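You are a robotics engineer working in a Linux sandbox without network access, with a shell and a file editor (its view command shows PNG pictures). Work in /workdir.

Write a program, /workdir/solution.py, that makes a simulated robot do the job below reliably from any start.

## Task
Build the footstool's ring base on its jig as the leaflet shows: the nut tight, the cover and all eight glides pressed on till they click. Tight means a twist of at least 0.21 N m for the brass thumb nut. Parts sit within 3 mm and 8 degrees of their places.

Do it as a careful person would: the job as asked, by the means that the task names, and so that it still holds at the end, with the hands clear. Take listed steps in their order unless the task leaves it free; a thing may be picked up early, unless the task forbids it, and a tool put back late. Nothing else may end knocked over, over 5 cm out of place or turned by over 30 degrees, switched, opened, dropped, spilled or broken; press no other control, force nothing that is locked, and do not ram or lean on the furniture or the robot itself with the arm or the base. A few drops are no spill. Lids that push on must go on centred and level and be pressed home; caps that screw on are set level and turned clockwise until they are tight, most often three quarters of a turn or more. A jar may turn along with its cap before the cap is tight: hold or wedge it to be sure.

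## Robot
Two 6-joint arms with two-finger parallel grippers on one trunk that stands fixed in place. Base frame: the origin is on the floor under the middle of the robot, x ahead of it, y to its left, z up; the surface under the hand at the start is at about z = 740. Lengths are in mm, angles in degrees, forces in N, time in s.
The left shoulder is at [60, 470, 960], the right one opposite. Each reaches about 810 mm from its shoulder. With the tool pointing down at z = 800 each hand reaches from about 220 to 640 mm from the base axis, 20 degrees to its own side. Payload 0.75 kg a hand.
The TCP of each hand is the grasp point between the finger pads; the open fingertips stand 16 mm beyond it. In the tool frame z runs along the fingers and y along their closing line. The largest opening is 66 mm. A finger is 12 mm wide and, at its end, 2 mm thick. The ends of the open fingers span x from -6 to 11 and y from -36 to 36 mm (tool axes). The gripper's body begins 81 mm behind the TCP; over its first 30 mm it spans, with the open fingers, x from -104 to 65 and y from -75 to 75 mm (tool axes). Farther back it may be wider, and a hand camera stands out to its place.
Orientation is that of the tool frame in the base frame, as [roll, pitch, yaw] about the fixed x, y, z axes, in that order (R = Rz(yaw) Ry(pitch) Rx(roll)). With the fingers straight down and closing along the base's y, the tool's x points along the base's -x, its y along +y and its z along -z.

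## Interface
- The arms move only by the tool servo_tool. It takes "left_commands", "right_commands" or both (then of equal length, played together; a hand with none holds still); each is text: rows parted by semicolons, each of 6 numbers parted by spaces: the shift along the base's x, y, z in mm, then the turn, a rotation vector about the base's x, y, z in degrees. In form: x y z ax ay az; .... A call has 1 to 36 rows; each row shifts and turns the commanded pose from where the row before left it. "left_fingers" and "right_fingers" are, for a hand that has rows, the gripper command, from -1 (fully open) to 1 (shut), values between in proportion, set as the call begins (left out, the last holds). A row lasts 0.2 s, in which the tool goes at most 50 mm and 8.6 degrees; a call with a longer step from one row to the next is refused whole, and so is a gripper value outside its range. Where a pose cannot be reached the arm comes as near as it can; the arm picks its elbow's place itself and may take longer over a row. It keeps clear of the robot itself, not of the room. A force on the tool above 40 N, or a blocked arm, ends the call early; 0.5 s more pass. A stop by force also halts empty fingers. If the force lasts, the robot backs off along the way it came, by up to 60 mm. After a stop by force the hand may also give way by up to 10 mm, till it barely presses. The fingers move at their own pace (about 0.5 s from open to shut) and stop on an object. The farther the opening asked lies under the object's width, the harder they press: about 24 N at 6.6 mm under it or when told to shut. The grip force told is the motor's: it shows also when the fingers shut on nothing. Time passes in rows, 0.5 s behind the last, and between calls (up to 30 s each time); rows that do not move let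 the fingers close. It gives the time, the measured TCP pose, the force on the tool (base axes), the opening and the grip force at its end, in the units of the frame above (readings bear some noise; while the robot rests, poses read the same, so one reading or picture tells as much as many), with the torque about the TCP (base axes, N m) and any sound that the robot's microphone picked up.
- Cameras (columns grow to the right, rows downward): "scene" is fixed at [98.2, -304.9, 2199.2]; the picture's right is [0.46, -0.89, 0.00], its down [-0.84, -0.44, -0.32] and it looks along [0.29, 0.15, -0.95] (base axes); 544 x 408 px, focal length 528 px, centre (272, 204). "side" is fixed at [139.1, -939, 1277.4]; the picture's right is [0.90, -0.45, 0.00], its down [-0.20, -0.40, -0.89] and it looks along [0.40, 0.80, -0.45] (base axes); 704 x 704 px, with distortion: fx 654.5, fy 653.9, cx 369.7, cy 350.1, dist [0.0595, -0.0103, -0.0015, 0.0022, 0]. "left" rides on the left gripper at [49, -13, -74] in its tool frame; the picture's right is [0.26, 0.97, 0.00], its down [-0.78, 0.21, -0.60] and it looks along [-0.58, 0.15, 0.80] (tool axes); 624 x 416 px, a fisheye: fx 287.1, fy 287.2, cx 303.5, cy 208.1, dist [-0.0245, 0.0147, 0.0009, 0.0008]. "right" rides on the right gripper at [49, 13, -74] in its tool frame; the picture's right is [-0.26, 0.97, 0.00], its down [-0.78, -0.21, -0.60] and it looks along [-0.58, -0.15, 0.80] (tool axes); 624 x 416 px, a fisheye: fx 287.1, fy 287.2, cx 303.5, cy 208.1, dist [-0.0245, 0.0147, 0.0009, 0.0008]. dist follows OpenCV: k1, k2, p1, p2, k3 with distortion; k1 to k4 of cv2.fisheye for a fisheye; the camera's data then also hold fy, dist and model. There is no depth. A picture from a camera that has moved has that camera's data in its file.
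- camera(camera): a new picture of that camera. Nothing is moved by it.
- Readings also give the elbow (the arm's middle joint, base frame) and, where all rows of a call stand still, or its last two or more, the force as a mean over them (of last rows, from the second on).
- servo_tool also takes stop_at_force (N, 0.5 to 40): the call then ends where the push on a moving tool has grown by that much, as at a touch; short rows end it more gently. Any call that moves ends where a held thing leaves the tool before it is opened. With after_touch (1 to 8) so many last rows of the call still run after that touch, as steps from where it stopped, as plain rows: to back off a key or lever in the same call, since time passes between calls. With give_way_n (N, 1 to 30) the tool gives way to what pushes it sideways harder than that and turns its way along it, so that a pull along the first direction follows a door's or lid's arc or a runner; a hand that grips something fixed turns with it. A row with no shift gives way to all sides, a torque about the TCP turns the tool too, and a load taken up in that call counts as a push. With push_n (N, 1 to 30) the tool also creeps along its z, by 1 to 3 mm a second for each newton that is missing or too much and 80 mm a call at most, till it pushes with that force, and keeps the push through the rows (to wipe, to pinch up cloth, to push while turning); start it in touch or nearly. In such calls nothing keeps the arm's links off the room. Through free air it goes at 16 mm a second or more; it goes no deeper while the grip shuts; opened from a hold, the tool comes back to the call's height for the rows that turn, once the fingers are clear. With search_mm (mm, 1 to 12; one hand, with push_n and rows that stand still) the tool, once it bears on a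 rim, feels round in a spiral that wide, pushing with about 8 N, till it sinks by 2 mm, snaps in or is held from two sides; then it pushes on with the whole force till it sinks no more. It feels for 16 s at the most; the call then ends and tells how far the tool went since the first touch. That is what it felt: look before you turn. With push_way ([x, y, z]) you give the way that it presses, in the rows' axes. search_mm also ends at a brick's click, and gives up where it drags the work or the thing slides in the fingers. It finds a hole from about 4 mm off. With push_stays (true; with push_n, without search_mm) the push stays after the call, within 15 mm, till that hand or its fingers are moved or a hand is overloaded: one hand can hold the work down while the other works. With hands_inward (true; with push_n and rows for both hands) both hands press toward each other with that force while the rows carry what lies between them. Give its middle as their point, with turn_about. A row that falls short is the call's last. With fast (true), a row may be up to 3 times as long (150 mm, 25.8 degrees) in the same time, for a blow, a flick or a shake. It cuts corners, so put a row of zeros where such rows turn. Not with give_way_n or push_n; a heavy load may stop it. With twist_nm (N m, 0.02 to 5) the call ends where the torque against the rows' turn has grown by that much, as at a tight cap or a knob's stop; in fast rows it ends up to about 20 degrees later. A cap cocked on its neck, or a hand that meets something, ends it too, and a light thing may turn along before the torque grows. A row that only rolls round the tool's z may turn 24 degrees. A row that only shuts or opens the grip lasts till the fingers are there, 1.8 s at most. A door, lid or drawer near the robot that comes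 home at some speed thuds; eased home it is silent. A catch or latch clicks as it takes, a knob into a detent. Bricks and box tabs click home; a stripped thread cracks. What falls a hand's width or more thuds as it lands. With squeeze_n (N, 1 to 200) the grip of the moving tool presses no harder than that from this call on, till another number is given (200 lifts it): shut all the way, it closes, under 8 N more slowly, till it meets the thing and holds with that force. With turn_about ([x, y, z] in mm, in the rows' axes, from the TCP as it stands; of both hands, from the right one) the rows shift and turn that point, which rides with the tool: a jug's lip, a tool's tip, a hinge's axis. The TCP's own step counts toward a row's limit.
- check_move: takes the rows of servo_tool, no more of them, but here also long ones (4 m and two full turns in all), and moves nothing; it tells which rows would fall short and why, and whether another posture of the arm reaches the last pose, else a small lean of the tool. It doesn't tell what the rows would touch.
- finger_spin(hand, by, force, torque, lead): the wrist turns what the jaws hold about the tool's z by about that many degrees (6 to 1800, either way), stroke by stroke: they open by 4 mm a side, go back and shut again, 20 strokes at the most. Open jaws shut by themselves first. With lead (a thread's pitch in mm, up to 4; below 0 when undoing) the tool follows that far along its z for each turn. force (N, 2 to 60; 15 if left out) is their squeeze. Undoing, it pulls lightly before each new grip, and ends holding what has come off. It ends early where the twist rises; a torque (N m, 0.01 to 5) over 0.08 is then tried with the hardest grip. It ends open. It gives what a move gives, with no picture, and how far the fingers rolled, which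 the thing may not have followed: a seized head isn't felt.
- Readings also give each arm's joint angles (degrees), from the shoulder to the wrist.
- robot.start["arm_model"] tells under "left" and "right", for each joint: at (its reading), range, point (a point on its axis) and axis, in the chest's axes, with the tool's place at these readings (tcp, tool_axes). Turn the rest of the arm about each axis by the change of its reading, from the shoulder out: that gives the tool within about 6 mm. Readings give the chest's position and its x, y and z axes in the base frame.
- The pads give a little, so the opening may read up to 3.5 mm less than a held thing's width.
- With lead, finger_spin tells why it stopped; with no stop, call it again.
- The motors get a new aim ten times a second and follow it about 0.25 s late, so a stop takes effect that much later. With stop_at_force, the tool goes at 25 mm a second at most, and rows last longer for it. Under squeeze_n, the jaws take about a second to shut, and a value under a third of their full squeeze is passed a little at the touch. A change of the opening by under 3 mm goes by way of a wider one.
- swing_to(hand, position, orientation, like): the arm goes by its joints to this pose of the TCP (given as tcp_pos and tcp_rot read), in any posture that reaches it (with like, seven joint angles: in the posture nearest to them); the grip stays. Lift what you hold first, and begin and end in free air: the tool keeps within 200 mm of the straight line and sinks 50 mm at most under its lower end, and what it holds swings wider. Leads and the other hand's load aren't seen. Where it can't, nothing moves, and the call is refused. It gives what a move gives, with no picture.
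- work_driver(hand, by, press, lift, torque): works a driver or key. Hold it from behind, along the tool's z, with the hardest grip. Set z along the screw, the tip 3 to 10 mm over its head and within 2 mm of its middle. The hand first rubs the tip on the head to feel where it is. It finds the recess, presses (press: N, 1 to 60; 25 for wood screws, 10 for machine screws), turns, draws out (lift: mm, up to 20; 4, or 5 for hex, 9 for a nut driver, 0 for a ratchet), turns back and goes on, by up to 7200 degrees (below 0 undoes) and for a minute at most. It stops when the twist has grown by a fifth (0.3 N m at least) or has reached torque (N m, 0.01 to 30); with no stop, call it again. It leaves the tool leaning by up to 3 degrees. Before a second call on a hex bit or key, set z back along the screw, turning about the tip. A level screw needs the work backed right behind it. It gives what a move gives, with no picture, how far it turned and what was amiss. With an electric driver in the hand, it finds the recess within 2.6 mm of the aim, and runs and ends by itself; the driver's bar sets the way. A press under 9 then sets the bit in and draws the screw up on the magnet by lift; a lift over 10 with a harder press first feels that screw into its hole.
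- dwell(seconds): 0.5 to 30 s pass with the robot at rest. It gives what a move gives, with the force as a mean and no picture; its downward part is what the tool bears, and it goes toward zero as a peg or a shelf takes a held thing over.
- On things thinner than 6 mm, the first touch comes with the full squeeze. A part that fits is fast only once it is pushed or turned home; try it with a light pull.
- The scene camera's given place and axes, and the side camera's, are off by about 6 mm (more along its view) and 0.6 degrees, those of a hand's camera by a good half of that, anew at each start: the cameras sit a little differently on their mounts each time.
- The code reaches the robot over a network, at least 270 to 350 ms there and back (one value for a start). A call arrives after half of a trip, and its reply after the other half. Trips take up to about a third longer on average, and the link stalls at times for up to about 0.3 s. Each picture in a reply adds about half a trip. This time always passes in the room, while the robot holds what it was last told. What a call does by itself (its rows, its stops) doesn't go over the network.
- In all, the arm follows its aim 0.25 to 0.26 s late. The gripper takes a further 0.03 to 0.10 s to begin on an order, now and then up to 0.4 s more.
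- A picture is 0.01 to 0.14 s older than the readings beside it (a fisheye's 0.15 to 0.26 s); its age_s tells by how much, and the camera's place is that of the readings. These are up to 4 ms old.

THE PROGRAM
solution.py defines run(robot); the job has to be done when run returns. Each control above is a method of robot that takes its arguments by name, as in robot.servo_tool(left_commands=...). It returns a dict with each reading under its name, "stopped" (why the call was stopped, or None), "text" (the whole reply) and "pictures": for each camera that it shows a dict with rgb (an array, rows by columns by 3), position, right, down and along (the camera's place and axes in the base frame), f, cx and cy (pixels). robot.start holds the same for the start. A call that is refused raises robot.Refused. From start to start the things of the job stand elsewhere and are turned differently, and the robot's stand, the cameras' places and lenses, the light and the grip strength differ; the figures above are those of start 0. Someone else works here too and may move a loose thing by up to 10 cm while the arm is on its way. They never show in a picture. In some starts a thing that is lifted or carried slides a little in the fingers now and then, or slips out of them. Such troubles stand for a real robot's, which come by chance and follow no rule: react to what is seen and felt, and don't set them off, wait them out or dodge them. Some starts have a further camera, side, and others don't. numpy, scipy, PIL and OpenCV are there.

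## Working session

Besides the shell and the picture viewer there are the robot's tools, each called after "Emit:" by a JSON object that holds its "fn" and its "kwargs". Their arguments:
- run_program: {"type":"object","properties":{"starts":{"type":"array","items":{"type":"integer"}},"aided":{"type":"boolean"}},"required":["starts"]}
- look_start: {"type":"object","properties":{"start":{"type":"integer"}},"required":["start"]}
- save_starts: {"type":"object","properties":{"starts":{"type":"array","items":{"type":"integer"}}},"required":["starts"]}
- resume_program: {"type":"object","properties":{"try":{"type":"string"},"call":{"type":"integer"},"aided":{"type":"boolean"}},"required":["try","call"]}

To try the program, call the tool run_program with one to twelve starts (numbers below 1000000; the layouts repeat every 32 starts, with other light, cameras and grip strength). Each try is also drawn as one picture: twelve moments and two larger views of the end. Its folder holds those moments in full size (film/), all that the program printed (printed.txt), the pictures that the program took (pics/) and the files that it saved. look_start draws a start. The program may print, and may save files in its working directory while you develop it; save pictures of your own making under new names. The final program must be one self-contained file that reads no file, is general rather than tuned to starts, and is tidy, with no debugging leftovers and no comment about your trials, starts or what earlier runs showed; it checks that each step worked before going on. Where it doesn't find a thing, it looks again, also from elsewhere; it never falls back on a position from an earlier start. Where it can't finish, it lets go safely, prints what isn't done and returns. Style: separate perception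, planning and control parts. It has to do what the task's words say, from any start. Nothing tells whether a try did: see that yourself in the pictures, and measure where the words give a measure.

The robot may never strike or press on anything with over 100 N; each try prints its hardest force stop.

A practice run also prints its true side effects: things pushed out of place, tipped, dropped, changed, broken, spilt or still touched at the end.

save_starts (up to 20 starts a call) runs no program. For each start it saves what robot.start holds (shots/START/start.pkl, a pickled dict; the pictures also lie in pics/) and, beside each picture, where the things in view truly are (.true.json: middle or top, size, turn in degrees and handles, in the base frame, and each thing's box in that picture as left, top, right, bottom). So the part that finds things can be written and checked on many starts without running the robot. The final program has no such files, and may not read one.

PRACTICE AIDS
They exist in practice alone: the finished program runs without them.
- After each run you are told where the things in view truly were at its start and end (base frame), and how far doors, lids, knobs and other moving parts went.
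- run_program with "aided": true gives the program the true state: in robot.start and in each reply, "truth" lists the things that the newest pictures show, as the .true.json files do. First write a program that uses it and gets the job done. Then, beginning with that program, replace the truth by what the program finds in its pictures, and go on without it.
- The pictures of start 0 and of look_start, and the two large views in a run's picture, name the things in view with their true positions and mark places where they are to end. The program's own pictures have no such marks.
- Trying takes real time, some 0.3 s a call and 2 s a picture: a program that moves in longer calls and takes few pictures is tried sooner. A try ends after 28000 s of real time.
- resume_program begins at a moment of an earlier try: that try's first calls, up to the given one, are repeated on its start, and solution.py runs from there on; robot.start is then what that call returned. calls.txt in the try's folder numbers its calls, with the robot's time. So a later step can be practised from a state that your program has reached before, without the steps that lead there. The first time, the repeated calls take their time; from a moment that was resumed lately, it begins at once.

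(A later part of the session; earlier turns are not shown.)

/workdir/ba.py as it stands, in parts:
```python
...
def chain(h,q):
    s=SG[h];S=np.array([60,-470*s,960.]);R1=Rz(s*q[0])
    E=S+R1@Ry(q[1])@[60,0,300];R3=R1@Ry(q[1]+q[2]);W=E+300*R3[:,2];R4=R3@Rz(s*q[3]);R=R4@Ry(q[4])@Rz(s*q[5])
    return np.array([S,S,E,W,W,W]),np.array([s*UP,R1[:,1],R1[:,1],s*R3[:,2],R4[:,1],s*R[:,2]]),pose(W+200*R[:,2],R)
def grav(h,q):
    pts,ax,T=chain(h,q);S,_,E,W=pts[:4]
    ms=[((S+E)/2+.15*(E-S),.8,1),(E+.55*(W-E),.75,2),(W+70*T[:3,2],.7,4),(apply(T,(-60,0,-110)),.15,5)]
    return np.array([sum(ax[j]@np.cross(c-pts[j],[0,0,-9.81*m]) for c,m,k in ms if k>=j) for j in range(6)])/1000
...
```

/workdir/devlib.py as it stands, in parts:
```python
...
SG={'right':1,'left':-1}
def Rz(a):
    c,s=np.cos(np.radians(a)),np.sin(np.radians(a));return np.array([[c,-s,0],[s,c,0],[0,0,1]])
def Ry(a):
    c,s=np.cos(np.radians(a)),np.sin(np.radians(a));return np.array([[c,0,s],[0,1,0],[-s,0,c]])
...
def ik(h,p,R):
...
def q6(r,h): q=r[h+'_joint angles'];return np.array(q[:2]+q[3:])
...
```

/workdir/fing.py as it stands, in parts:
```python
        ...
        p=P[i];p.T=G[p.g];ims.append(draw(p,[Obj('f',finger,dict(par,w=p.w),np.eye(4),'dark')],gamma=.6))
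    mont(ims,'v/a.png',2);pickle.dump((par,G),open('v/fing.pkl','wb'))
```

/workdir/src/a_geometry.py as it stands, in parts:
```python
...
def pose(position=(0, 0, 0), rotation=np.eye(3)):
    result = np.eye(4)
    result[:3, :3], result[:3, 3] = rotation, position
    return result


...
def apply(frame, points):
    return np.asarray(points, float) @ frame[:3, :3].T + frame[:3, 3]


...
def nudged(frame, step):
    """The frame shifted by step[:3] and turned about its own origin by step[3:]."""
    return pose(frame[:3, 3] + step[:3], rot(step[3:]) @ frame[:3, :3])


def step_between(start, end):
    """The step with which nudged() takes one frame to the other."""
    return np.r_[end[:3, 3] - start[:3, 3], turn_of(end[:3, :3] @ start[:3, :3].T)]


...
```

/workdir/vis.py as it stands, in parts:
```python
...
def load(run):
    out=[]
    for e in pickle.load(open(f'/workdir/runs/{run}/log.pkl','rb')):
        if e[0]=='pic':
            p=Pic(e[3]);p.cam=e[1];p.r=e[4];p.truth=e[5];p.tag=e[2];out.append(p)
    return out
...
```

View /workdir/v/a.png

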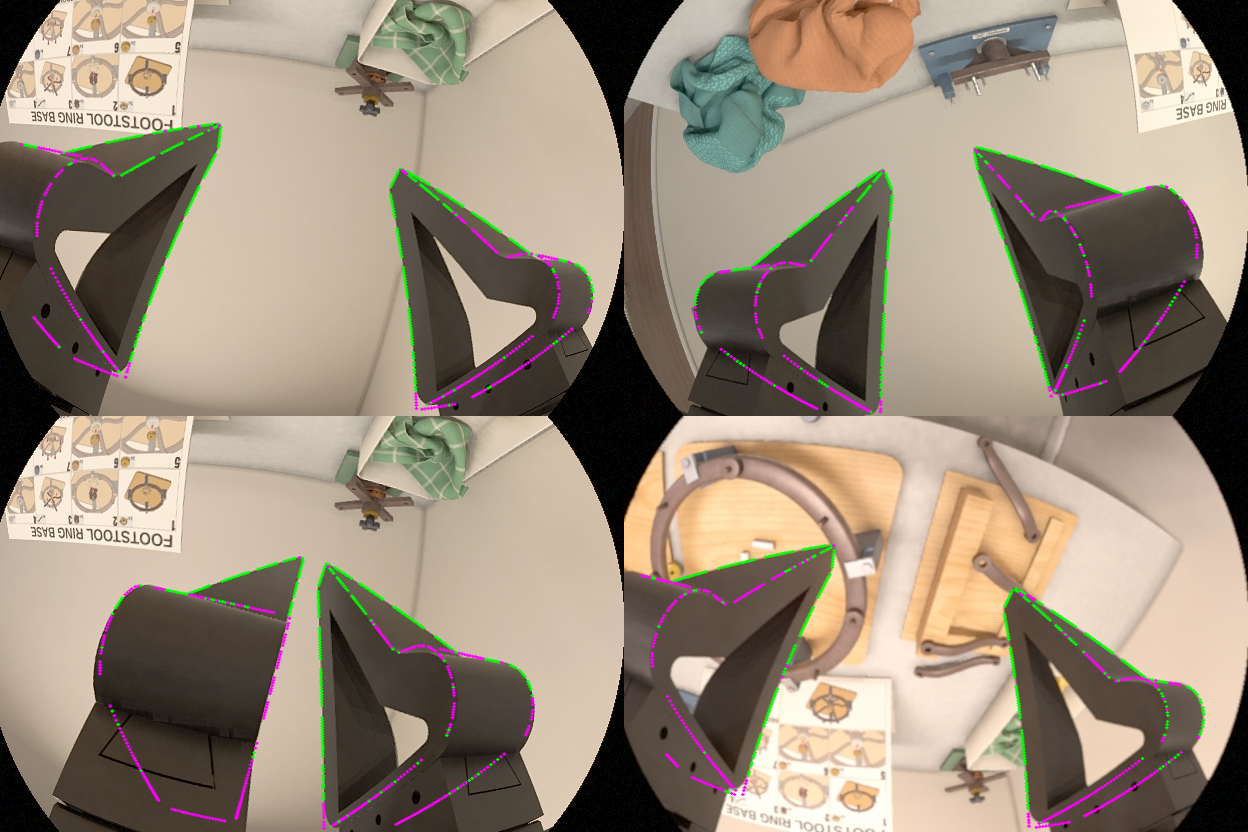

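```bash
cd /workdir; cat > t.py <<'E'
from ba import *
B=pickle.load(open('v/ba4.pkl','rb'));print(type(B),[type(b) for b in B],[len(b) for b in B])
print(str(B[0])[:600])
E
python3 t.py; ls runs/006_start5 runs/007_start5; tail -40 runs/007_start5/printed.txt | cut -c1-420
```

```text
<class 'tuple'> [<class 'list'>, <class 'list'>] [23, 55]
[<ba.Obj object at 0x7f6cff4decf0>, <ba.Obj object at 0x7f6ce9d89d10>, <ba.Obj object at 0x7f6ce9d89f90>, <ba.Obj object at 0x7f6ce9d2f360>, <ba.Obj object at 0x7f6ce9d2f5c0>, <ba.Obj object at 0x7f6ce9aaa9f0>, <ba.Obj object at 0x7f6ce9cbb8a0>, <ba.Obj object at 0x7f6ce9cbbac0>, <ba.Obj object at 0x7f6ce9d6a350>, <ba.Obj object at 0x7f6ce9d6ab50>, <ba.Obj object at 0x7f6cff14c8c0>, <ba.Obj object at 0x7f6ce9d87e30>, <ba.Obj object at 0x7f6ce9ab6b30>, <ba.Obj object at 0x7f6ce9ab6eb0>, <ba.Obj object at 0x7f6ce9b03790>, <ba.Obj object at 0x7f6ce9ada990>, <ba.Obj object at 0x7f6ce9adaed0>, <ba.
runs/006_start5:
calls.txt
film
film.png
log.pkl
pics
printed.txt
solution.py

runs/007_start5:
calls.txt
film
film.png
log.pkl
pics
printed.txt
solution.py
press right cmd [ 420. -220.  785.] err [-1.3 -3.2  3.8] [ 0.8  0.2 -0.7] F [-0.8, -1.7, 3.3] w 0.1 q [34.1, 31.5, 0.0, 99.4, 1.1, 48.9, -0.7]
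press right cmd [ 420. -220.  780.] err [-1.  -3.   4.3] [ 1.   0.2 -0.6] F [-1.4, -2.1, 1.8] w 0.1 q [34.1, 32.0, 0.0, 99.4, 1.1, 48.2, -0.8]
press right cmd [ 420. -220.  775.] err [-1.6 -3.2  4.4] [ 0.7  0.4 -0.6] F [-1.9, -1.2, 2.6] w 0.1 q [34.1, 32.7, 0.0, 99.4, 1.1, 47.8, -0.8]
press right cmd [ 420. -220.  770.] err [-1.6 -3.6  4.1] [ 0.7  0.5 -0.5] F [-2.5, -1.6, 2.6] w 0.1 q [34.1, 33.4, 0.0, 99.4, 1.1, 47.3, -1.0]
press right cmd [ 420. -220.  765.] err [-1.3 -3.   4.2] [ 0.8  0.3 -0.5] F [-0.8, -1.2, 2.8] w 0.1 q [34.2, 34.0, 0.0, 99.4, 1.1, 46.4, -1.0]
press right cmd [ 420. -220.  760.] err [-0.9 -2.7  5. ] [ 0.8  0.3 -0.5] F [-0.5, -0.4, 2.5] w 0.1 q [34.2, 34.6, 0.0, 99.4, 1.2, 45.8, -1.0]
press right cmd [ 420. -220.  755.] err [-1.1 -3.1  8.5] [ 0.8  0.3 -0.5] F [-3.3, -2.9, 10.0] w 0.1 q [34.2, 34.8, 0.0, 99.4, 1.2, 45.6, -1.0]
press right cmd [ 420. -220.  750.] err [-0.9 -3.1 13.2] [ 0.8  0.2 -0.5] F [-7.1, -5.4, 19.9] w 0.1 q [34.1, 34.8, 0.0, 99.4, 1.1, 45.5, -1.1]
press right cmd [ 420. -220.  745.] err [ 0.  -2.4 18.1] [ 0.9  0.  -0.5] F [-11.3, -7.1, 27.8] w 0.1 q [34.1, 34.9, 0.0, 99.4, 1.2, 45.3, -1.1]
press right cmd [ 420. -220.  740.] err [ 1.3 -1.4 23.1] [ 1.3 -0.2 -0.5] F [-11.2, -8.4, 32.8] w 0.1 q [34.1, 34.9, 0.0, 99.3, 1.3, 44.9, -1.1]
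STOP stopped in row 3 (right hand): the force on the tool passed its limit at 41 N (the readings are from after the stop); the commanded pose is now the measured one
press right cmd [ 420. -220.  735.] err [ 2.8  0.2 28.8] [ 1.6 -0.6 -0.6] F [0.6, 2.7, 4.2] w 0.1 q [34.1, 34.8, 0.0, 99.3, 1.4, 44.5, -1.2]
press right cmd [ 420. -220.  730.] err [ 3.8  1.4 33.8] [ 2.  -1.  -0.6] F [-1.2, 0.5, 5.7] w 0.1 q [34.1, 34.8, 0.0, 99.3, 1.6, 44.0, -1.2]
right [ 420 -220  785] q [34.8 32.4 98.5  0.  49.2  0. ] dq [-0.6 -2.6  0.1  1.2  2.4 -1. ] dir [ 0 -1  0  0  1  0]
 right cmd [ 420. -220.  785.] err [-1.1 -2.2 19.6] [ 0.7  0.5 -0.4] F [0.7, 0.0, -4.7] w 0.1 q [34.2, 29.8, 0.0, 98.6, 1.2, 51.6, -1.0]
time: 213.8; right_tcp_pos: [425.8, -218.5, 770.0]; right_tcp_rot: [179.2, 2.0, -145.7]; right_contact_force: [1.4, 1.2, 2.4]; right_ft_torque: [-0.07, 0.04, 0.02]; right_width: 0.1; right_finger_force: 0.1; right_joint angles: [34.2, 34.2, 0.0, 98.9, 1.1, 45.0, -0.9]; stops so far: 1, the hardest at 41 N
 right cmd [ 420. -220.  737.] err [ 5.8  1.5 33. ] [ 1.8 -1.2 -0.5] F [1.4, 1.2, 2.4] w 0.1 q [34.2, 34.2, 0.0, 98.9, 1.1, 45.0, -0.9]
time: 215.3; right_tcp_pos: [425.6, -218.6, 769.8]; right_tcp_rot: [179.2, 2.0, -145.7]; right_contact_force: [0.8, -0.5, 3.1]; right_mean force: [0.64, 0.22, 2.54]; right_ft_torque: [-0.1, 0.07, -0.03]; right_width: 0.1; right_finger_force: 0.1; right_joint angles: [34.2, 34.2, 0.0, 98.9, 1.1, 44.9, -0.9]; stops so far: 1, the hardest at 41 N
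time: 216.9; right_tcp_pos: [420.7, -221.5, 778.1]; right_tcp_rot: [179.2, 0.5, -145.7]; right_contact_force: [4.0, 2.3, -4.2]; right_mean force: [3.54, 2.33, -4.06]; right_ft_torque: [0.06, -0.07, -0.03]; right_width: 0.1; right_finger_force: 0.0; right_joint angles: [34.2, 33.1, 0.0, 98.9, 1.1, 47.5, -1.0]; stops so far: 1, the hardest at 41 N
time: 221.8; right_tcp_pos: [425.0, -219.3, 763.6]; right_tcp_rot: [179.2, 1.7, -145.8]; right_contact_force: [-6.7, -5.0, 13.5]; right_mean force: [-4.3, -3.03, 9.07]; right_ft_torque: [-0.07, 0.06, -0.01]; right_width: 0.2; right_finger_force: 0.5; right_joint angles: [34.1, 35.0, 0.0, 98.9, 1.1, 44.4, -0.9]; stops so far: 1, the hardest at 41 N
time: 223.2; right_tcp_pos: [425.1, -219.3, 763.6]; right_tcp_rot: [179.2, 1.7, -145.8]; right_contact_force: [-6.3, -4.5, 14.4]; right_mean force: [-6.49, -4.57, 13.15]; right_ft_torque: [-0.05, 0.09, 0.03]; right_width: 0.2; right_finger_force: 0.1; right_joint angles: [34.1, 35.0, 0.0, 98.9, 1.1, 44.4, -0.9]; stops so far: 1, the hardest at 41 N
time: 240.3; right_tcp_pos: [424.6, -219.0, 763.9]; right_tcp_rot: [179.2, 3.0, -146.4]; right_contact_force: [-2.5, -4.9, 12.7]; right_mean force: [1.52, 0.8, 10.44]; right_ft_torque: [-0.06, -0.01, 0.17]; right_width: 0.4; right_finger_force: 1.1; right_joint angles: [34.2, 34.4, 0.0, 100.2, 1.2, 42.5, -0.3]; the right tool went since the first touch: [-0.2, -0.1, 0.1]; stops so far: 1, the hardest at 41 N
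time: 241.8; right_tcp_pos: [415.6, -221.0, 863.3]; right_tcp_rot: [179.2, 0.1, -146.0]; right_contact_force: [1.2, -0.2, -3.8]; right_ft_torque: [0.07, -0.02, 0.07]; right_width: 0.2; right_finger_force: 0.1; right_joint angles: [34.6, 23.3, 0.0, 96.4, 0.9, 60.2, 0.1]; stops so far: 1, the hardest at 41 N
left [420  74 900] q [47.7 40.2 59.5 -0.  80.3  2.7] dq [-0.6  0.2 -0.4  1.1  0.7 -1.2] dir [ 1  1  1  0 -1  1]
left [362 120 900] q [49.2 25.1 85.6 -0.  69.3  4.2] dq [-0.6  1.5 -0.5  1.2  0.8 -1.5] dir [ 1 -1  1  0 -1  1]
left [362 120 828] q [49.2 31.2 90.4 -0.  58.4  4.2] dq [-0.6 -0.1 -0.1  1.3  0.6 -1.5] dir [ 0  1  1  0 -1  0]
jig left cmd [358.  121.5 828. ] err [ 0.   2.6 -1.9] [-0.1  1.3 -0.3] F [3.5, -2.6, 0.5] w 0.2 q [48.8, 31.1, 0.0, 91.2, 1.3, 58.6, 2.7]
jig left cmd [354. 123. 828.] err [ 4.2  1.2 -2.3] [-0.5  0.9  0. ] F [9.5, -8.4, -0.3] w 0.2 q [48.8, 30.8, 0.0, 91.8, 1.2, 57.6, 3.0]
jig left cmd [350.  124.5 828. ] err [ 8.2  0.  -2. ] [-1.   0.4  0.3] F [13.8, -12.0, -1.6] w 0.2 q [48.8, 30.3, 0.0, 92.6, 1.2, 56.6, 3.4]
jig left cmd [346. 126. 828.] err [11.6  0.2  0.1] [-1.3 -0.1  0.5] F [16.6, -13.3, -3.0] w 0.2 q [48.7, 29.6, 0.0, 93.5, 1.0, 56.0, 3.6]
jig left cmd [342.  127.5 828. ] err [15.   0.2  1.7] [-1.6 -0.5  0.7] F [19.4, -14.7, -3.3] w 0.2 q [48.7, 28.8, 0.0, 94.5, 0.9, 55.1, 3.9]
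jig left cmd [338. 129. 828.] err [17.3  0.6  2.8] [-1.8 -0.6  0.9] F [18.5, -16.0, -0.8] w 0.2 q [48.7, 28.2, 0.0, 95.3, 0.9, 54.7, 4.1]
jig left cmd [334.  130.5 828. ] err [19.4  0.8  3.9] [-2.  -0.8  1.2] F [18.8, -14.7, -2.0] w 0.2 q [48.8, 27.6, 0.0, 96.2, 0.9, 54.2, 4.4]
jig left cmd [330. 132. 828.] err [21.   1.4  4.1] [-2.1 -0.9  1.3] F [21.0, -14.4, -0.8] w 0.2 q [48.9, 27.0, 0.0, 97.1, 0.8, 53.8, 4.6]
jig left cmd [326.  133.5 828. ] err [21.2  2.3  4.4] [-2.  -0.9  1.4] F [20.6, -13.5, -0.6] w 0.2 q [49.1, 26.4, 0.0, 98.2, 0.8, 53.4, 4.9]
jig left cmd [322. 135. 828.] err [22.6  1.9  4.6] [-2.1 -1.   1.5] F [20.9, -15.1, -1.1] w 0.2 q [49.2, 25.8, 0.0, 99.1, 0.7, 52.9, 5.2]
jig left cmd [318.  136.5 828. ] err [22.1  3.   4.9] [-2.  -0.9  1.5] F [20.3, -13.0, 0.2] w 0.2 q [49.5, 25.2, 0.0, 100.2, 0.7, 52.5, 5.5]
jig left cmd [314. 138. 828.] err [23.3  2.9  5.3] [-2.  -1.1  1.5] F [20.9, -13.1, -0.6] w 0.2 q [49.6, 24.6, 0.0, 101.1, 0.6, 52.1, 5.7]
176.0563144683838
....................................................................................................................................................................................................................................................................................................................................................................................................................................
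```

```bash
cd /workdir; cat > t.py <<'E'
from ba import *
from fing import toolT
objs,Ts=pickle.load(open('v/ba4.pkl','rb'))
P=load('006_start5');par,G=pickle.load(open('v/fing.pkl','rb'))
np.set_printoptions(precision=2,suppress=True,linewidth=160)
def fkc(h,q,x):
    s=SG[h];q=q+x[:6]
    T=pose(vec(60,-470*s,960)+x[6:9],rot([x[9],x[10],0]))@pose((0,0,0),Rz(s*q[0])@Ry(q[1]))@pose(vec(60,0,300)*(1+x[11]/306),Ry(q[2]))@pose((0,0,300+x[12]),Rz(s*q[3])@Ry(q[4])@Rz(s*q[5]))@pose((0,0,199.7))
    return T
cal={}
for h in SG:
    Q=[(p,T) for p,T in zip(P,Ts) if p.cam==h and abs(q6(p.r,h)[4])>8]
    for name,sg in(('j',[2]*6+[.001]*7+[.001]*6+[1e-3]*6),('j+m',[2]*6+[.001]*7+[1]*3+[.2]*3+[1e-3]*6),('jb',[2]*6+[4]*3+[.5]*2+[.001]*2+[.001]*6+[1e-3]*6),('jblm',[2]*6+[4]*3+[.5]*2+[2]*2+[1]*3+[.2]*3+[1e-3]*6),('jg',[2]*6+[.001]*7+[.3]*3+[.1]*3+[2]*6),('all',[2]*6+[4]*3+[.5]*2+[2]*2+[1]*3+[.2]*3+[2]*6)):
      for mode in(('scale','grav') if sg[-1]>1 else('',)):
        def res(x):
            return np.array([step_between(fkc(h,q6(p.r,h)+x[19:]*(q6(p.r,h)/100 if mode=='scale' else grav(h,q6(p.r,h))),x)@nudged(G[5,h],x[13:19]),T) for p,T in Q])
        r=least_squares(lambda x:np.r_[(res(x)/np.repeat([.4,.12],3)).ravel(),x/sg],np.zeros(25),loss='soft_l1',f_scale=2)
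        print(h,len(Q),name,mode,res(r.x).std(0),r.x[np.array(sg)>.01])
        cal[h,name]=r.x
pickle.dump(cal,open('v/cal5.pkl','wb'))
# stiffness
L=pickle.load(open('runs/007_start5/log.pkl','rb'))
for h in SG:
    D=[]
    for e in L:
        if e[0]=='move' and e[1]==h:
            r=e[3]
            if r['stopped']:break
            q=q6(r,h);pts,ax,T=chain(h,q);J=np.r_[np.cross(ax,T[:3,3]-pts).T/1000,ax.T]
            D.append((e[2],q,-J.T@np.r_[r.get(h+'_mean force',r[h+'_contact_force']),r[h+'_ft_torque']]))
    def E(x): return np.array([ik(h,c[0]+x[:3],c[1]@rot(x[3:6]))-q for c,q,t in D])
    tau=np.array([t for c,q,t in D])
    r=least_squares(lambda x:(np.radians(E(x))*x[6:]-tau).ravel(),np.r_[np.zeros(6),43,265,227,10,37,10],loss='soft_l1',f_scale=.2)
    print(h,len(D),r.x,r.fun.reshape(-1,6).std(0),tau.std(0))
    print(np.c_[E(r.x),tau][2:36:2])
E
python3 t.py
```

```text
right 20 j  [1.03 2.8  1.28 0.35 0.25 0.16] [-1.94  0.71 -1.62  3.43  3.35 -0.88]
right 20 j+m  [1.07 2.83 1.32 0.31 0.19 0.16] [-1.95  0.77 -1.74  3.4   3.58 -0.86  0.03  0.11  0.15 -0.08 -0.26 -0.01]
right 20 jb  [0.8  0.92 0.56 0.27 0.24 0.2 ] [-0.98 -0.84 -0.04  2.95  2.68  0.16  8.36 -3.1  -1.05  0.01  0.79]
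right 20 jblm  [0.46 0.69 0.42 0.23 0.13 0.19] [-1.01 -0.91 -0.13  2.95  3.01  0.14 10.3  -1.25 -2.16  0.02  0.88 -0.75 -1.92  0.04  0.28 -0.29  0.09 -0.33 -0.01]
right 20 jg scale [1.52 1.79 1.32 0.29 0.17 0.24] [-1.35  0.69 -1.97  3.45  3.65 -0.81  0.16 -0.4   0.3  -0.   -0.24  0.04 -1.23  0.28  0.16  5.5   0.01  0.01]
right 20 jg grav [1.02 2.81 1.27 0.31 0.21 0.16] [-1.94  1.09 -1.77  3.43  3.51 -0.88  0.06  0.01 -0.07 -0.04 -0.23 -0.    0.   -0.03  0.01 -1.42  0.11  0.07]
right 20 all scale [0.46 0.65 0.45 0.23 0.11 0.18] [-1.02 -1.18 -0.28  2.99  2.82  0.16 11.19 -0.96 -1.46 -0.03  0.84 -2.04 -1.76 -0.01  0.28 -0.47  0.07 -0.28 -0.01  0.09  0.63  0.25  0.21  0.23  0.01]
right 20 all grav [0.45 0.69 0.43 0.24 0.11 0.19] [-0.99 -1.29  0.02  2.95  3.02  0.15 10.5  -1.23 -2.24  0.01  0.88 -1.25 -1.49 -0.02  0.29 -0.56  0.08 -0.29 -0.01 -0.    0.03 -0.02  0.35 -0.27  0.21]
left 30 j  [0.77 2.18 0.77 0.4  0.71 0.73] [ 0.88 -0.58  1.11 -1.62 -1.8  -1.01]
left 30 j+m  [0.68 2.13 0.58 0.42 0.72 0.66] [ 0.86 -0.47  0.77 -1.54 -1.42 -1.05  0.89 -0.23  0.61 -0.16 -0.22  0.01]
left 30 jb  [0.83 1.19 0.62 0.44 0.72 0.63] [ 0.38 -0.45 -0.04 -1.67 -1.22 -1.49 -5.48 -1.9  -1.15  0.17  0.37]
left 30 jblm  [0.8  1.22 0.43 0.46 0.73 0.58] [ 0.39 -0.41 -0.21 -1.65 -0.88 -1.49 -5.91 -1.47 -3.44  0.11  0.33  1.53  0.16  0.56 -0.08 -0.25 -0.1  -0.17  0.01]
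left 30 jg scale [1.1  2.72 0.41 0.15 0.46 0.67] [ 0.67 -0.7   0.84 -1.51 -1.23 -1.03  0.64 -0.34  1.15 -0.12 -0.21  0.02  0.5   0.39 -0.02 -6.47 -0.24  0.04]
left 30 jg grav [0.84 2.35 0.42 0.3  0.56 0.62] [ 0.86 -0.98  1.07 -1.49 -1.31 -1.05  0.37 -0.12  1.54 -0.16 -0.38  0.01  0.    0.05 -0.08  3.58  0.88 -0.06]
left 30 all scale [1.3  1.99 0.35 0.16 0.42 0.57] [ 0.43 -0.6   0.26 -1.56 -0.45 -1.47 -6.57 -1.18 -2.96  0.11  0.29  1.43  1.54  0.51 -0.14  0.5  -0.08 -0.19  0.01 -0.18  0.03 -0.38 -7.4  -0.6   0.04]
left 30 all grav [0.94 1.48 0.37 0.35 0.56 0.54] [ 0.36 -0.72 -0.27 -1.6  -0.84 -1.5  -5.98 -1.65 -2.41  0.1   0.31  1.18  0.73  0.11 -0.02  0.95 -0.12 -0.37  0.01  0.    0.02  0.05  3.66  0.89 -0.23]
right 57 [  0.39   1.45   5.28   1.48  -1.03 -13.31   1.83  12.92 217.49  -0.13  54.85   0.01] [0.26 2.02 0.67 0.18 1.11 0.08] [0.27 2.13 1.72 0.18 1.2  0.08]
[[  1.65  -0.33  -0.23  -2.44  -0.79 -10.76   0.22  -0.47  -2.3    0.23  -1.25   0.07]
 [  1.45  -0.12  -0.56  -2.04  -0.57 -10.67   0.21  -0.43  -2.28   0.27  -1.24   0.07]
 [  1.55  -0.21  -0.58  -2.24  -0.54 -10.88   0.13  -0.39  -2.18   0.23  -1.27   0.07]
 [  1.35  -0.3   -0.41  -1.84  -0.62 -11.19   0.06  -0.46  -2.23   0.17  -1.29   0.07]
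 [  0.85  -1.01   0.32  -2.34  -0.84 -11.38  -0.22   0.23   1.26  -0.15   0.65  -0.07]
 [  0.85  -1.42   0.24  -2.34  -0.67 -11.47  -0.23  -0.17   2.15  -0.26   1.43  -0.12]
 [  0.95  -1.43   0.37  -2.54  -0.69 -11.26  -0.16  -0.04   2.15  -0.22   1.41  -0.09]
 [  1.05  -1.44   0.39  -2.85  -1.02 -10.65  -0.3   -0.15   2.15  -0.3    1.42  -0.11]
 [  0.95  -1.55   0.61  -2.75  -1.04 -10.94  -0.11  -0.16   2.12  -0.25   1.45  -0.14]
 [  0.95  -1.55   0.74  -2.75  -1.06 -11.13  -0.19  -0.12   2.03  -0.2    1.36  -0.11]
 [  1.25  -1.05   0.14  -2.35  -0.56 -10.63  -0.04  -0.21   1.37   0.13   1.07   0.08]
 [  1.35  -0.25  -0.29  -2.05  -0.74 -10.84   0.26  -0.59  -2.32   0.26  -1.22   0.12]
 [  1.55  -0.14  -0.51  -2.35  -0.62 -10.85   0.18  -0.43  -2.08   0.27  -1.23   0.12]
 [  1.45  -0.23  -0.43  -2.14  -0.49 -10.86   0.16  -0.42  -2.06   0.25  -1.22   0.13]
 [  1.65  -0.32  -0.46  -2.24  -0.47 -10.77   0.01  -0.51  -2.27   0.29  -1.2    0.17]
 [  1.45  -0.21  -0.57  -2.34  -0.46 -11.08   0.09  -0.32  -1.94   0.18  -1.16   0.1 ]
 [  1.31  -1.17   0.47 -11.18   0.11  -1.54  -0.23  -0.19   1.76   0.07   0.85   0.03]]
left 61 [  1.45  -0.81   2.99   1.24  -0.65   0.02  78.45 -11.4  269.25  49.38 -22.98   9.47] [0.22 1.18 1.37 0.2  2.51 0.06] [0.93 1.22 3.67 0.3  2.39 0.08]
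[[ 0.16 -0.21 -0.56  0.03 -0.78  0.05  0.21 -0.58 -1.81  0.1  -1.56  0.08]
 [ 0.16 -0.34 -0.5   0.31 -0.82  0.27 -0.11 -1.05 -2.96  0.1  -2.39  0.07]
 [ 0.06 -0.47 -0.25  0.2  -1.16  0.2  -0.01 -1.14 -2.91  0.16 -2.36  0.08]
 [ 0.07 -0.29 -0.39  0.18 -0.8   0.22 -0.05 -0.49 -1.65  0.12 -1.39  0.07]
 [-0.24 -1.07  0.15  0.2  -0.96 -0.2   0.03  0.81  1.65  0.03  1.31 -0.03]
 [-0.34 -1.74  0.3   0.11 -1.32 -0.53  0.05 -0.41  0.95 -0.12  1.2  -0.11]
 [-0.24 -1.71  0.14 -0.07 -0.78 -0.15 -0.18  0.8   3.44 -0.19  3.05 -0.08]
 [-0.25 -1.69  0.19  0.05 -0.94 -0.48 -0.15  0.97  3.65 -0.13  3.17 -0.11]
 [-0.35 -1.77  0.14  0.17 -0.91 -0.2  -0.06  0.41  2.73 -0.08  2.55 -0.09]
 [-0.25 -1.74  0.09 -0.02 -0.87 -0.33 -0.2   0.59  3.15 -0.19  2.78 -0.12]
 [ 0.05 -1.44 -0.11  0.28 -0.77 -0.13  0.08  0.16  2.24  0.12  2.2   0.06]
 [ 0.05 -0.67 -0.86  0.37 -0.21  0.1   0.13 -0.68 -0.38  0.14  0.03  0.11]
 [ 0.15 -0.29 -0.41  0.15 -1.14  0.32  0.11 -1.48 -3.44  0.16 -2.61  0.11]
 [-0.04 -0.11 -0.56  0.43 -0.88  0.25 -0.04 -1.54 -3.46  0.06 -2.63  0.08]
 [ 0.16 -0.34 -0.3   0.21 -1.02  0.07 -0.07 -1.32 -3.08  0.13 -2.38  0.12]
 [ 0.16 -0.25 -0.48  0.11 -0.84  0.18  0.05 -1.46 -3.24  0.09 -2.5   0.05]
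 [-0.28 -0.69  0.53 -0.41 -1.79  0.48  0.12 -0.38  1.7   0.12  0.76  0.04]]
```

```bash
cd /workdir; cat > t.py <<'E'
from ba import *
from fing import toolT
objs,Ts=pickle.load(open('v/ba4.pkl','rb'))
P=load('006_start5');par,G=pickle.load(open('v/fing.pkl','rb'))
np.set_printoptions(precision=2,suppress=True,linewidth=160)
def fkc(h,q,x):
    s=SG[h];q=q+x[:6]
    T=pose(vec(60,-470*s,960)+x[6:9],rot([x[9],x[10],0]))@pose((0,0,0),Rz(s*q[0])@Ry(q[1]))@pose(vec(60,0,300)*(1+x[11]/306),Ry(q[2]))@pose((0,0,300+x[12]),Rz(s*q[3])@Ry(q[4])@Rz(s*q[5]))@pose((0,0,199.7))
    return T
for h in SG:
    Q=[(p,T) for p,T in zip(P,Ts) if p.cam==h]
    sg=[2]*6+[6]*3+[.6]*2+[2]*2+[1]*3+[.2]*3
    def res(x): return np.array([step_between(fkc(h,q6(p.r,h),x)@nudged(G[5,h],x[13:19]),T) for p,T in Q])
    r=least_squares(lambda x:np.r_[(res(x)/np.repeat([.4,.12],3)).ravel(),x/sg],np.zeros(19),loss='soft_l1',f_scale=2)
    r=least_squares(lambda x:np.r_[(res(x)/np.repeat([.4,.12],3)).ravel(),x/sg],r.x,loss='cauchy',f_scale=2)
    print(h,r.x)
    for (p,T),e in zip(Q,res(r.x)):print(q6(p.r,h).round().astype(int),T[:3,3].round().astype(int),e)
E
python3 t.py
```

```text
right [-1.02 -0.92 -0.16  2.91  3.05  0.14 10.15 -1.17 -2.81  0.03  0.88 -0.56 -2.03  0.08  0.3  -0.52  0.05 -0.33 -0.01]
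[54 42 48  1 81  0] [ 360  -57 1016] [-0.21  0.43  0.2  -0.03  0.02  0.03]
[53 42 59  1 51  0] [386 -29 956] [-0.2  -0.02  0.05 -0.02  0.02  0.04]
[53 44 65  2 25 -2] [408  -2 906] [-0.08  0.46 -0.25  0.07  0.05  0.16]
[ 53  41  62   2  65 -61] [409 -82 947] [ 0.74 -0.21  0.62  0.04 -0.09 -0.01]
[54 44 52  0 84 60] [338 -16 979] [ 0.03 -0.14  0.2  -0.   -0.1  -0.03]
[ 55  46  49  -1  87 160] [415  17 971] [ 0.34  0.6   0.75  0.04 -0.13 -0.02]
[45 43 61  1 67  0] [ 414 -111  935] [ 0.62 -0.55 -0.24 -0.01 -0.01  0.02]
[55 44 59  1 78  0] [338 -72 951] [ 0.04 -0.03  0.23 -0.09  0.04  0.11]
[52 24 70  1 88  0] [ 316 -141 1073] [ 0.04 -0.2   0.09  0.11 -0.07  0.01]
[29 20 84  1 76 -1] [ 402 -270 1023] [-0.35  0.43 -0.61  0.07 -0.11  0.05]
[28 57 39  1 84  0] [ 527 -217  918] [ 0.63  1.03  0.43 -0.2   0.11 -0.04]
[28 33 94  3 23 -3] [ 474 -246  865] [-0.35 -0.03 -0.46 -0.03  0.03  0.01]
[ 28  32 107  19   1 -19] [ 455 -264  828] [-1.09 -5.53  2.6   0.31 -0.01  0.24]
[ 28  61  32  -1  89 120] [ 596 -155  907] [-0.94 -0.62 -0.48  0.05  0.29  0.06]
[  28   62   31    0   90 -120] [ 618 -242  904] [-0.9  -0.17 -0.67 -0.22  0.06  0.08]
[22 45 72  0 64  0] [ 496 -290  877] [ 0.18  0.54  0.53 -0.01  0.07 -0.01]
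[ 22  29 119   0  -5   0] [ 429 -322  810] [ 0.29 -1.09 -0.27 -0.5  -0.33 -0.48]
[17 54 57  0 49  0] [ 586 -301  842] [-0.11  0.2  -0.31  0.   -0.19 -0.09]
[ 21  10 135   0  34  -1] [ 275 -377  874] [-0.32 -0.08 -0.08  0.    0.11 -0.12]
[ 22   6 161   1 -17   0] [ 226 -399  825] [ 0.76 -2.71  0.22 -0.98 -0.36 -0.85]
[ 12  18 127   0  35   0] [ 327 -404  862] [ 0.04  0.12  0.14  0.13 -0.04 -0.1 ]
[46 34 91  0 55  0] [ 340 -171  883] [ 0.22 -0.16 -0.33 -0.19 -0.04 -0.05]
left [ 0.44 -0.29 -0.15 -1.65 -1.04 -1.46 -5.67 -1.17 -2.22  0.11  0.27  0.93  0.52  0.59 -0.18 -0.58 -0.08 -0.19  0.01]
[43 36 53  1 93  0] [ 394  133 1052] [ 0.01 -0.16 -0.18  0.02 -0.09  0.  ]
[ 44  42  50   1  89 -30] [ 423  132 1002] [ 0.17 -0.04 -0.24 -0.04 -0.05  0.  ]
[44 42 52  0 86 60] [405  64 990] [ 0.26  0.38  0.34 -0.06 -0.08 -0.02]
[  44   44   48    0   91 -120] [ 491  112 1003] [ 0.08  0.1  -0.02 -0.01  0.   -0.09]
[ 44  43  50  -1  89 160] [ 477   49 1001] [-0.3  -0.07  0.31 -0.02  0.   -0.02]
[44 34 76  2 52 -1] [400 110 943] [ 0.13  0.43  0.18  0.03 -0.03 -0.01]
[ 43  16 110   4  20  -4] [347 174 919] [-0.27  0.08 -0.29  0.05 -0.09 -0.04]
[44 51 52  1 77 -1] [419  98 904] [-0.24 -0.55 -0.16  0.04  0.11  0.02]
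[44 53 54  0 72 43] [412  62 873] [ 0.02  0.02 -0.02  0.    0.01 -0.1 ]
[ 44  51  43   1  88 -90] [486 113 952] [ 0.08  0.16  0.31  0.03 -0.01  0.07]
[31 56 33  1 92 -1] [508 181 955] [ 0.18  0.18  0.27  0.01 -0.01 -0.02]
[30 26 94  3 30 -3] [452 216 917] [-0.49 -0.39 -0.01 -0.02  0.05  0.04]
[43 22 96  1 63 -2] [326 193 948] [-0.32 -0.29 -0.47  0.06  0.03  0.04]
[ 43   2 131   5  17  -5] [275 241 919] [ 0.18 -0.24 -0.05 -0.08 -0.02  0.11]
[32 29 84  1 68 -1] [411 228 952] [ 0.29  0.03 -0.1   0.02  0.   -0.02]
[ 32  10 120   4  20  -4] [359 261 917] [ 0.08  0.02 -0.08 -0.02 -0.01  0.02]
[55 29 83  1 69 -1] [289 107 954] [-0.01 -0.05  0.12 -0.05 -0.03  0.07]
[36 49 52  2 50 -1] [516 110 921] [-0.06 -0.63 -0.12 -0.13 -0.01 -0.17]
[36 43 39  1 90 -1] [ 465  150 1048] [-0.2   0.13  0.56 -0.01 -0.12  0.01]
[ 38  24  66   1 102 -20] [ 378  221 1095] [-0.2  -0.41 -0.26  0.05  0.02 -0.04]
[ 13  21 100   1  60  -2] [418 372 940] [ 0.15  0.26  0.48 -0.06 -0.02  0.01]
[ 13  24 102   1  54  12] [418 362 903] [-0.17  0.35  0.13  0.01  0.1  -0.03]
[ 14  12 133  15   5 -15] [358 380 861] [-0.03  0.04 -0.   -0.09 -0.04 -0.04]
[ 13  23 100   1  58 -78] [457 418 920] [ 0.3   0.22 -0.32 -0.01  0.05 -0.02]
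[ 27  17 109   1  56 -52] [379 333 929] [-0.05 -0.01  0.08 -0.06  0.02  0.04]
[12 45 69  1 57 -1] [547 345 876] [-0.17 -0.97  0.49  0.2  -0.01 -0.07]
[12 38 90  3 27 -3] [521 349 840] [-0.88 -0.9   0.58  0.32  0.2   0.03]
[  3   8 132   2  40  -2] [306 442 890] [ 0.1   0.56  0.06 -0.   -0.01 -0.01]
[ 34  49  39 -14  61  27] [555 133 988] [ 1.85  3.16 -0.34 -1.39  2.46  1.92]
[ 41  58  27 -24  58  36] [550  63 972] [ 3.04  4.18 -1.29 -1.42  2.47  1.94]
[ 34  58  35 -22  48  33] [594 118 932] [ 2.92  4.48 -1.11 -1.62  2.42  2.07]
```

```bash
cd /workdir; cat > t.py <<'E'
from ba import *
np.set_printoptions(precision=2,suppress=True,linewidth=160)
L=pickle.load(open('runs/007_start5/log.pkl','rb'))
M=[e for e in L if e[0]=='move']
i0=[i for i,e in enumerate(M) if e[3]['stopped']][0]
for seq in(M[i0-7:i0],M[-14:-1]):
    for e in seq:
        h=e[1];r=e[3];q=q6(r,h);pts,ax,T=chain(h,q);J=np.r_[np.cross(ax,apply(T,(0,0,14))-pts).T/1000,ax.T]
        print(ik(h,*e[2])-q,-J.T@np.r_[r.get(h+'_mean force',r[h+'_contact_force']),0,0,0],r[h+'_ft_torque'])
    print()
r=pickle.load(open('shots/5/start.pkl','rb'));print(r['arm_model']['left'],{k:v for k,v in r['pictures']['left'].items() if k!='rgb'})
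print(set(str(pickle.load(open(f'shots/{s}/start.pkl','rb'))['chest position']) for s in range(32)))
for s in range(0,32,4):
    r=pickle.load(open(f'shots/{s}/start.pkl','rb'));print(r['left_tcp_pos'],r['left_tcp_rot'],r['right_tcp_pos'],r['right_tcp_rot'])
E
python3 t.py
```

```text
[ 0.68  0.86 -0.78 -1.1  -0.19  1.  ] [ 0.15  0.5  -0.65  0.06 -0.61  0.  ] [-0.1, 0.01, -0.03]
[ 0.58  0.9  -0.75 -1.1   0.05  1.  ] [ 0.    0.66 -0.26  0.   -0.39  0.  ] [-0.11, 0.03, -0.01]
[ 0.58  0.95 -0.74 -1.2  -0.01  1.  ] [ 0.12  0.92  0.21  0.04 -0.16 -0.  ] [-0.09, 0.06, -0.03]
[ 0.58  1.41 -0.75 -1.2  -0.46  1.  ] [ 0.1   3.37  0.19  0.03 -0.98  0.  ] [-0.16, 0.17, -0.08]
[ 0.68  2.08 -0.78 -1.1  -1.    1.1 ] [ 0.33  6.65  0.6   0.1  -1.79 -0.  ] [-0.24, 0.24, -0.05]
[ 0.68  2.65 -0.81 -1.2  -1.43  1.1 ] [ 0.19  9.36  0.65  0.05 -2.63 -0.  ] [-0.28, 0.35, -0.04]
[ 0.68  3.33 -0.77 -1.3  -1.66  1.1 ] [ 0.21 11.34  0.92  0.04 -3.06  0.  ] [-0.3, 0.44, -0.02]

[ 0.61  0.14  0.1  -1.3  -0.64  1.51] [-0.01  1.4   1.14 -0.02  0.26  0.  ] [0.05, 0.05, 0.01]
[ 0.67 -0.47  0.3  -1.3  -0.73  1.77] [ 0.21  1.09  1.76  0.07  0.85 -0.  ] [0.06, 0.04, -0.1]
[ 0.93 -0.77  0.78 -1.2  -0.21  1.73] [ 0.95  1.97  4.72  0.33  2.66 -0.  ] [0.13, 0.12, -0.04]
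[ 1.19 -0.86  1.04 -1.2   0.32  1.59] [ 1.04  1.74  6.27  0.35  3.85 -0.  ] [0.17, 0.2, 0.03]
[ 1.56 -0.74  1.19 -1.    0.45  1.66] [ 1.71  1.91  7.3   0.61  4.5  -0.  ] [0.2, 0.23, 0.03]
[ 1.83 -0.52  1.23 -0.9   0.9   1.63] [ 2.06  2.4   8.36  0.74  5.05 -0.  ] [0.19, 0.25, 0.05]
[ 2.11 -0.5   1.45 -0.9   0.85  1.71] [2.17 2.53 8.39 0.78 4.99 0.  ] [0.21, 0.21, 0.06]
[ 2.29 -0.47  1.56 -0.9   0.91  1.69] [2.29 3.03 8.75 0.83 5.02 0.  ] [0.21, 0.26, 0.06]
[ 2.48 -0.43  1.66 -0.8   0.87  1.78] [ 2.6   3.01  8.92  0.96  5.12 -0.  ] [0.23, 0.26, 0.01]
[ 2.57 -0.39  1.55 -0.8   0.84  1.77] [2.69 2.93 8.81 1.   5.04 0.  ] [0.18, 0.23, 0.01]
[ 2.77 -0.34  1.62 -0.7   0.92  1.77] [2.84 3.21 9.06 1.06 5.08 0.  ] [0.22, 0.26, 0.03]
[ 2.77 -0.29  1.48 -0.7   0.91  1.77] [3.05 3.14 8.89 1.15 4.96 0.  ] [0.18, 0.22, -0.03]
[ 2.98 -0.24  1.53 -0.6   0.9   1.88] [ 3.14  3.07  9.06  1.19  5.08 -0.  ] [0.18, 0.27, 0.06]

{'at': [60.47, 16.47, 0.0, 67.99, 0.03, 96.88, 60.13], 'range': [[-175.0, 175.0], [-104.0, 70.0], [0.0, 0.0], [2.0, 178.0], [-175.0, 175.0], [-105.0, 126.0], [-175.0, 175.0]], 'point': [[60.0, 470.0, -48.0], [60.0, 470.0, 0.0], [60.0, 470.0, 0.0], [130.1, 346.3, 270.8], [228.2, 173.1, 290.1], [277.2, 86.5, 299.8], [276.0, 88.6, 195.1]], 'axis': [[0.0, 0.0, -1.0], [0.8701, 0.4929, 0.0], [0.0, 0.0, 0.0], [0.8701, 0.4929, 0.0], [-0.4906, 0.866, -0.0966], [0.8701, 0.4928, -0.0006], [0.012, -0.02, 0.9997]], 'slides': [False, False, False, False, False, False, False], 'tcp': [274.9, 90.5, 100.1], 'tool_axes': [[-0.9999, 0.0051, 0.0113], [0.0053, 0.9998, 0.02], [-0.0112, 0.02, -0.9997]]} {'position': array([ 227.5,   75.8, 1134.6]), 'right': array([-0.25,  0.97,  0.02]), 'down': array([0.79, 0.19, 0.59]), 'along': array([ 0.57,  0.17, -0.81]), 'f': 287.1, 'cx': 303.5, 'cy': 208.1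, 'fy': 287.2, 'dist': array([-0.02,  0.01,  0.  ,  0.  ]), 'model': 'fisheye', 'age_s': 0.175}
{'[0.0, 0.1, 960.0]', '[0.0, -0.1, 960.0]', '[-0.1, -0.1, 959.9]', '[-0.2, -0.1, 960.0]', '[0.1, -0.2, 959.8]', '[0.1, 0.1, 960.0]', '[0.2, -0.1, 960.2]', '[-0.2, -0.0, 959.8]', '[0.1, -0.0, 960.0]', '[-0.0, 0.1, 959.9]', '[0.1, 0.1, 960.1]', '[-0.0, -0.1, 960.1]', '[0.0, 0.1, 960.1]', '[-0.1, 0.0, 960.1]', '[-0.2, 0.1, 960.1]', '[0.2, -0.0, 959.7]', '[-0.1, -0.3, 960.1]', '[0.0, 0.2, 959.9]', '[-0.1, -0.0, 960.0]', '[0.1, -0.1, 960.0]', '[0.1, -0.1, 960.1]', '[-0.1, 0.1, 960.1]', '[0.0, -0.1, 959.9]', '[0.1, 0.2, 960.2]', '[-0.1, 0.1, 960.0]', '[-0.0, 0.0, 960.0]', '[-0.2, 0.3, 960.2]', '[-0.1, -0.0, 959.9]'}
[349.8, 45.8, 970.8] [178.9, -0.8, 179.8] [367.2, -198.1, 1012.7] [-179.1, -0.9, -179.8]
[284.2, 53.5, 1039.9] [178.8, -0.6, 179.8] [439.2, -312.7, 1028.6] [-179.6, -1.1, -179.9]
[347.4, 232.3, 1009.0] [179.2, -1.0, 179.9] [326.8, -133.1, 1038.8] [-179.0, -0.8, -179.7]
[315.3, 161.2, 1073.9] [179.1, -0.8, 179.9] [324.3, -139.8, 1032.1] [-179.0, -0.8, -179.7]
[325.2, 138.4, 992.8] [179.0, -0.8, 179.8] [335.3, -108.1, 1022.2] [-179.1, -0.7, -179.7]
[350.3, 45.1, 1006.6] [178.8, -0.8, 179.8] [343.6, -237.5, 1091.3] [-179.3, -0.8, -179.8]
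[329.1, 129.3, 1024.9] [179.0, -0.7, 179.7] [322.3, -145.2, 1048.2] [-179.2, -0.6, -179.7]
[353.4, 223.4, 1022.0] [179.4, -0.9, 179.9] [344.4, -72.6, 1019.3] [-178.9, -0.9, -179.6]
```

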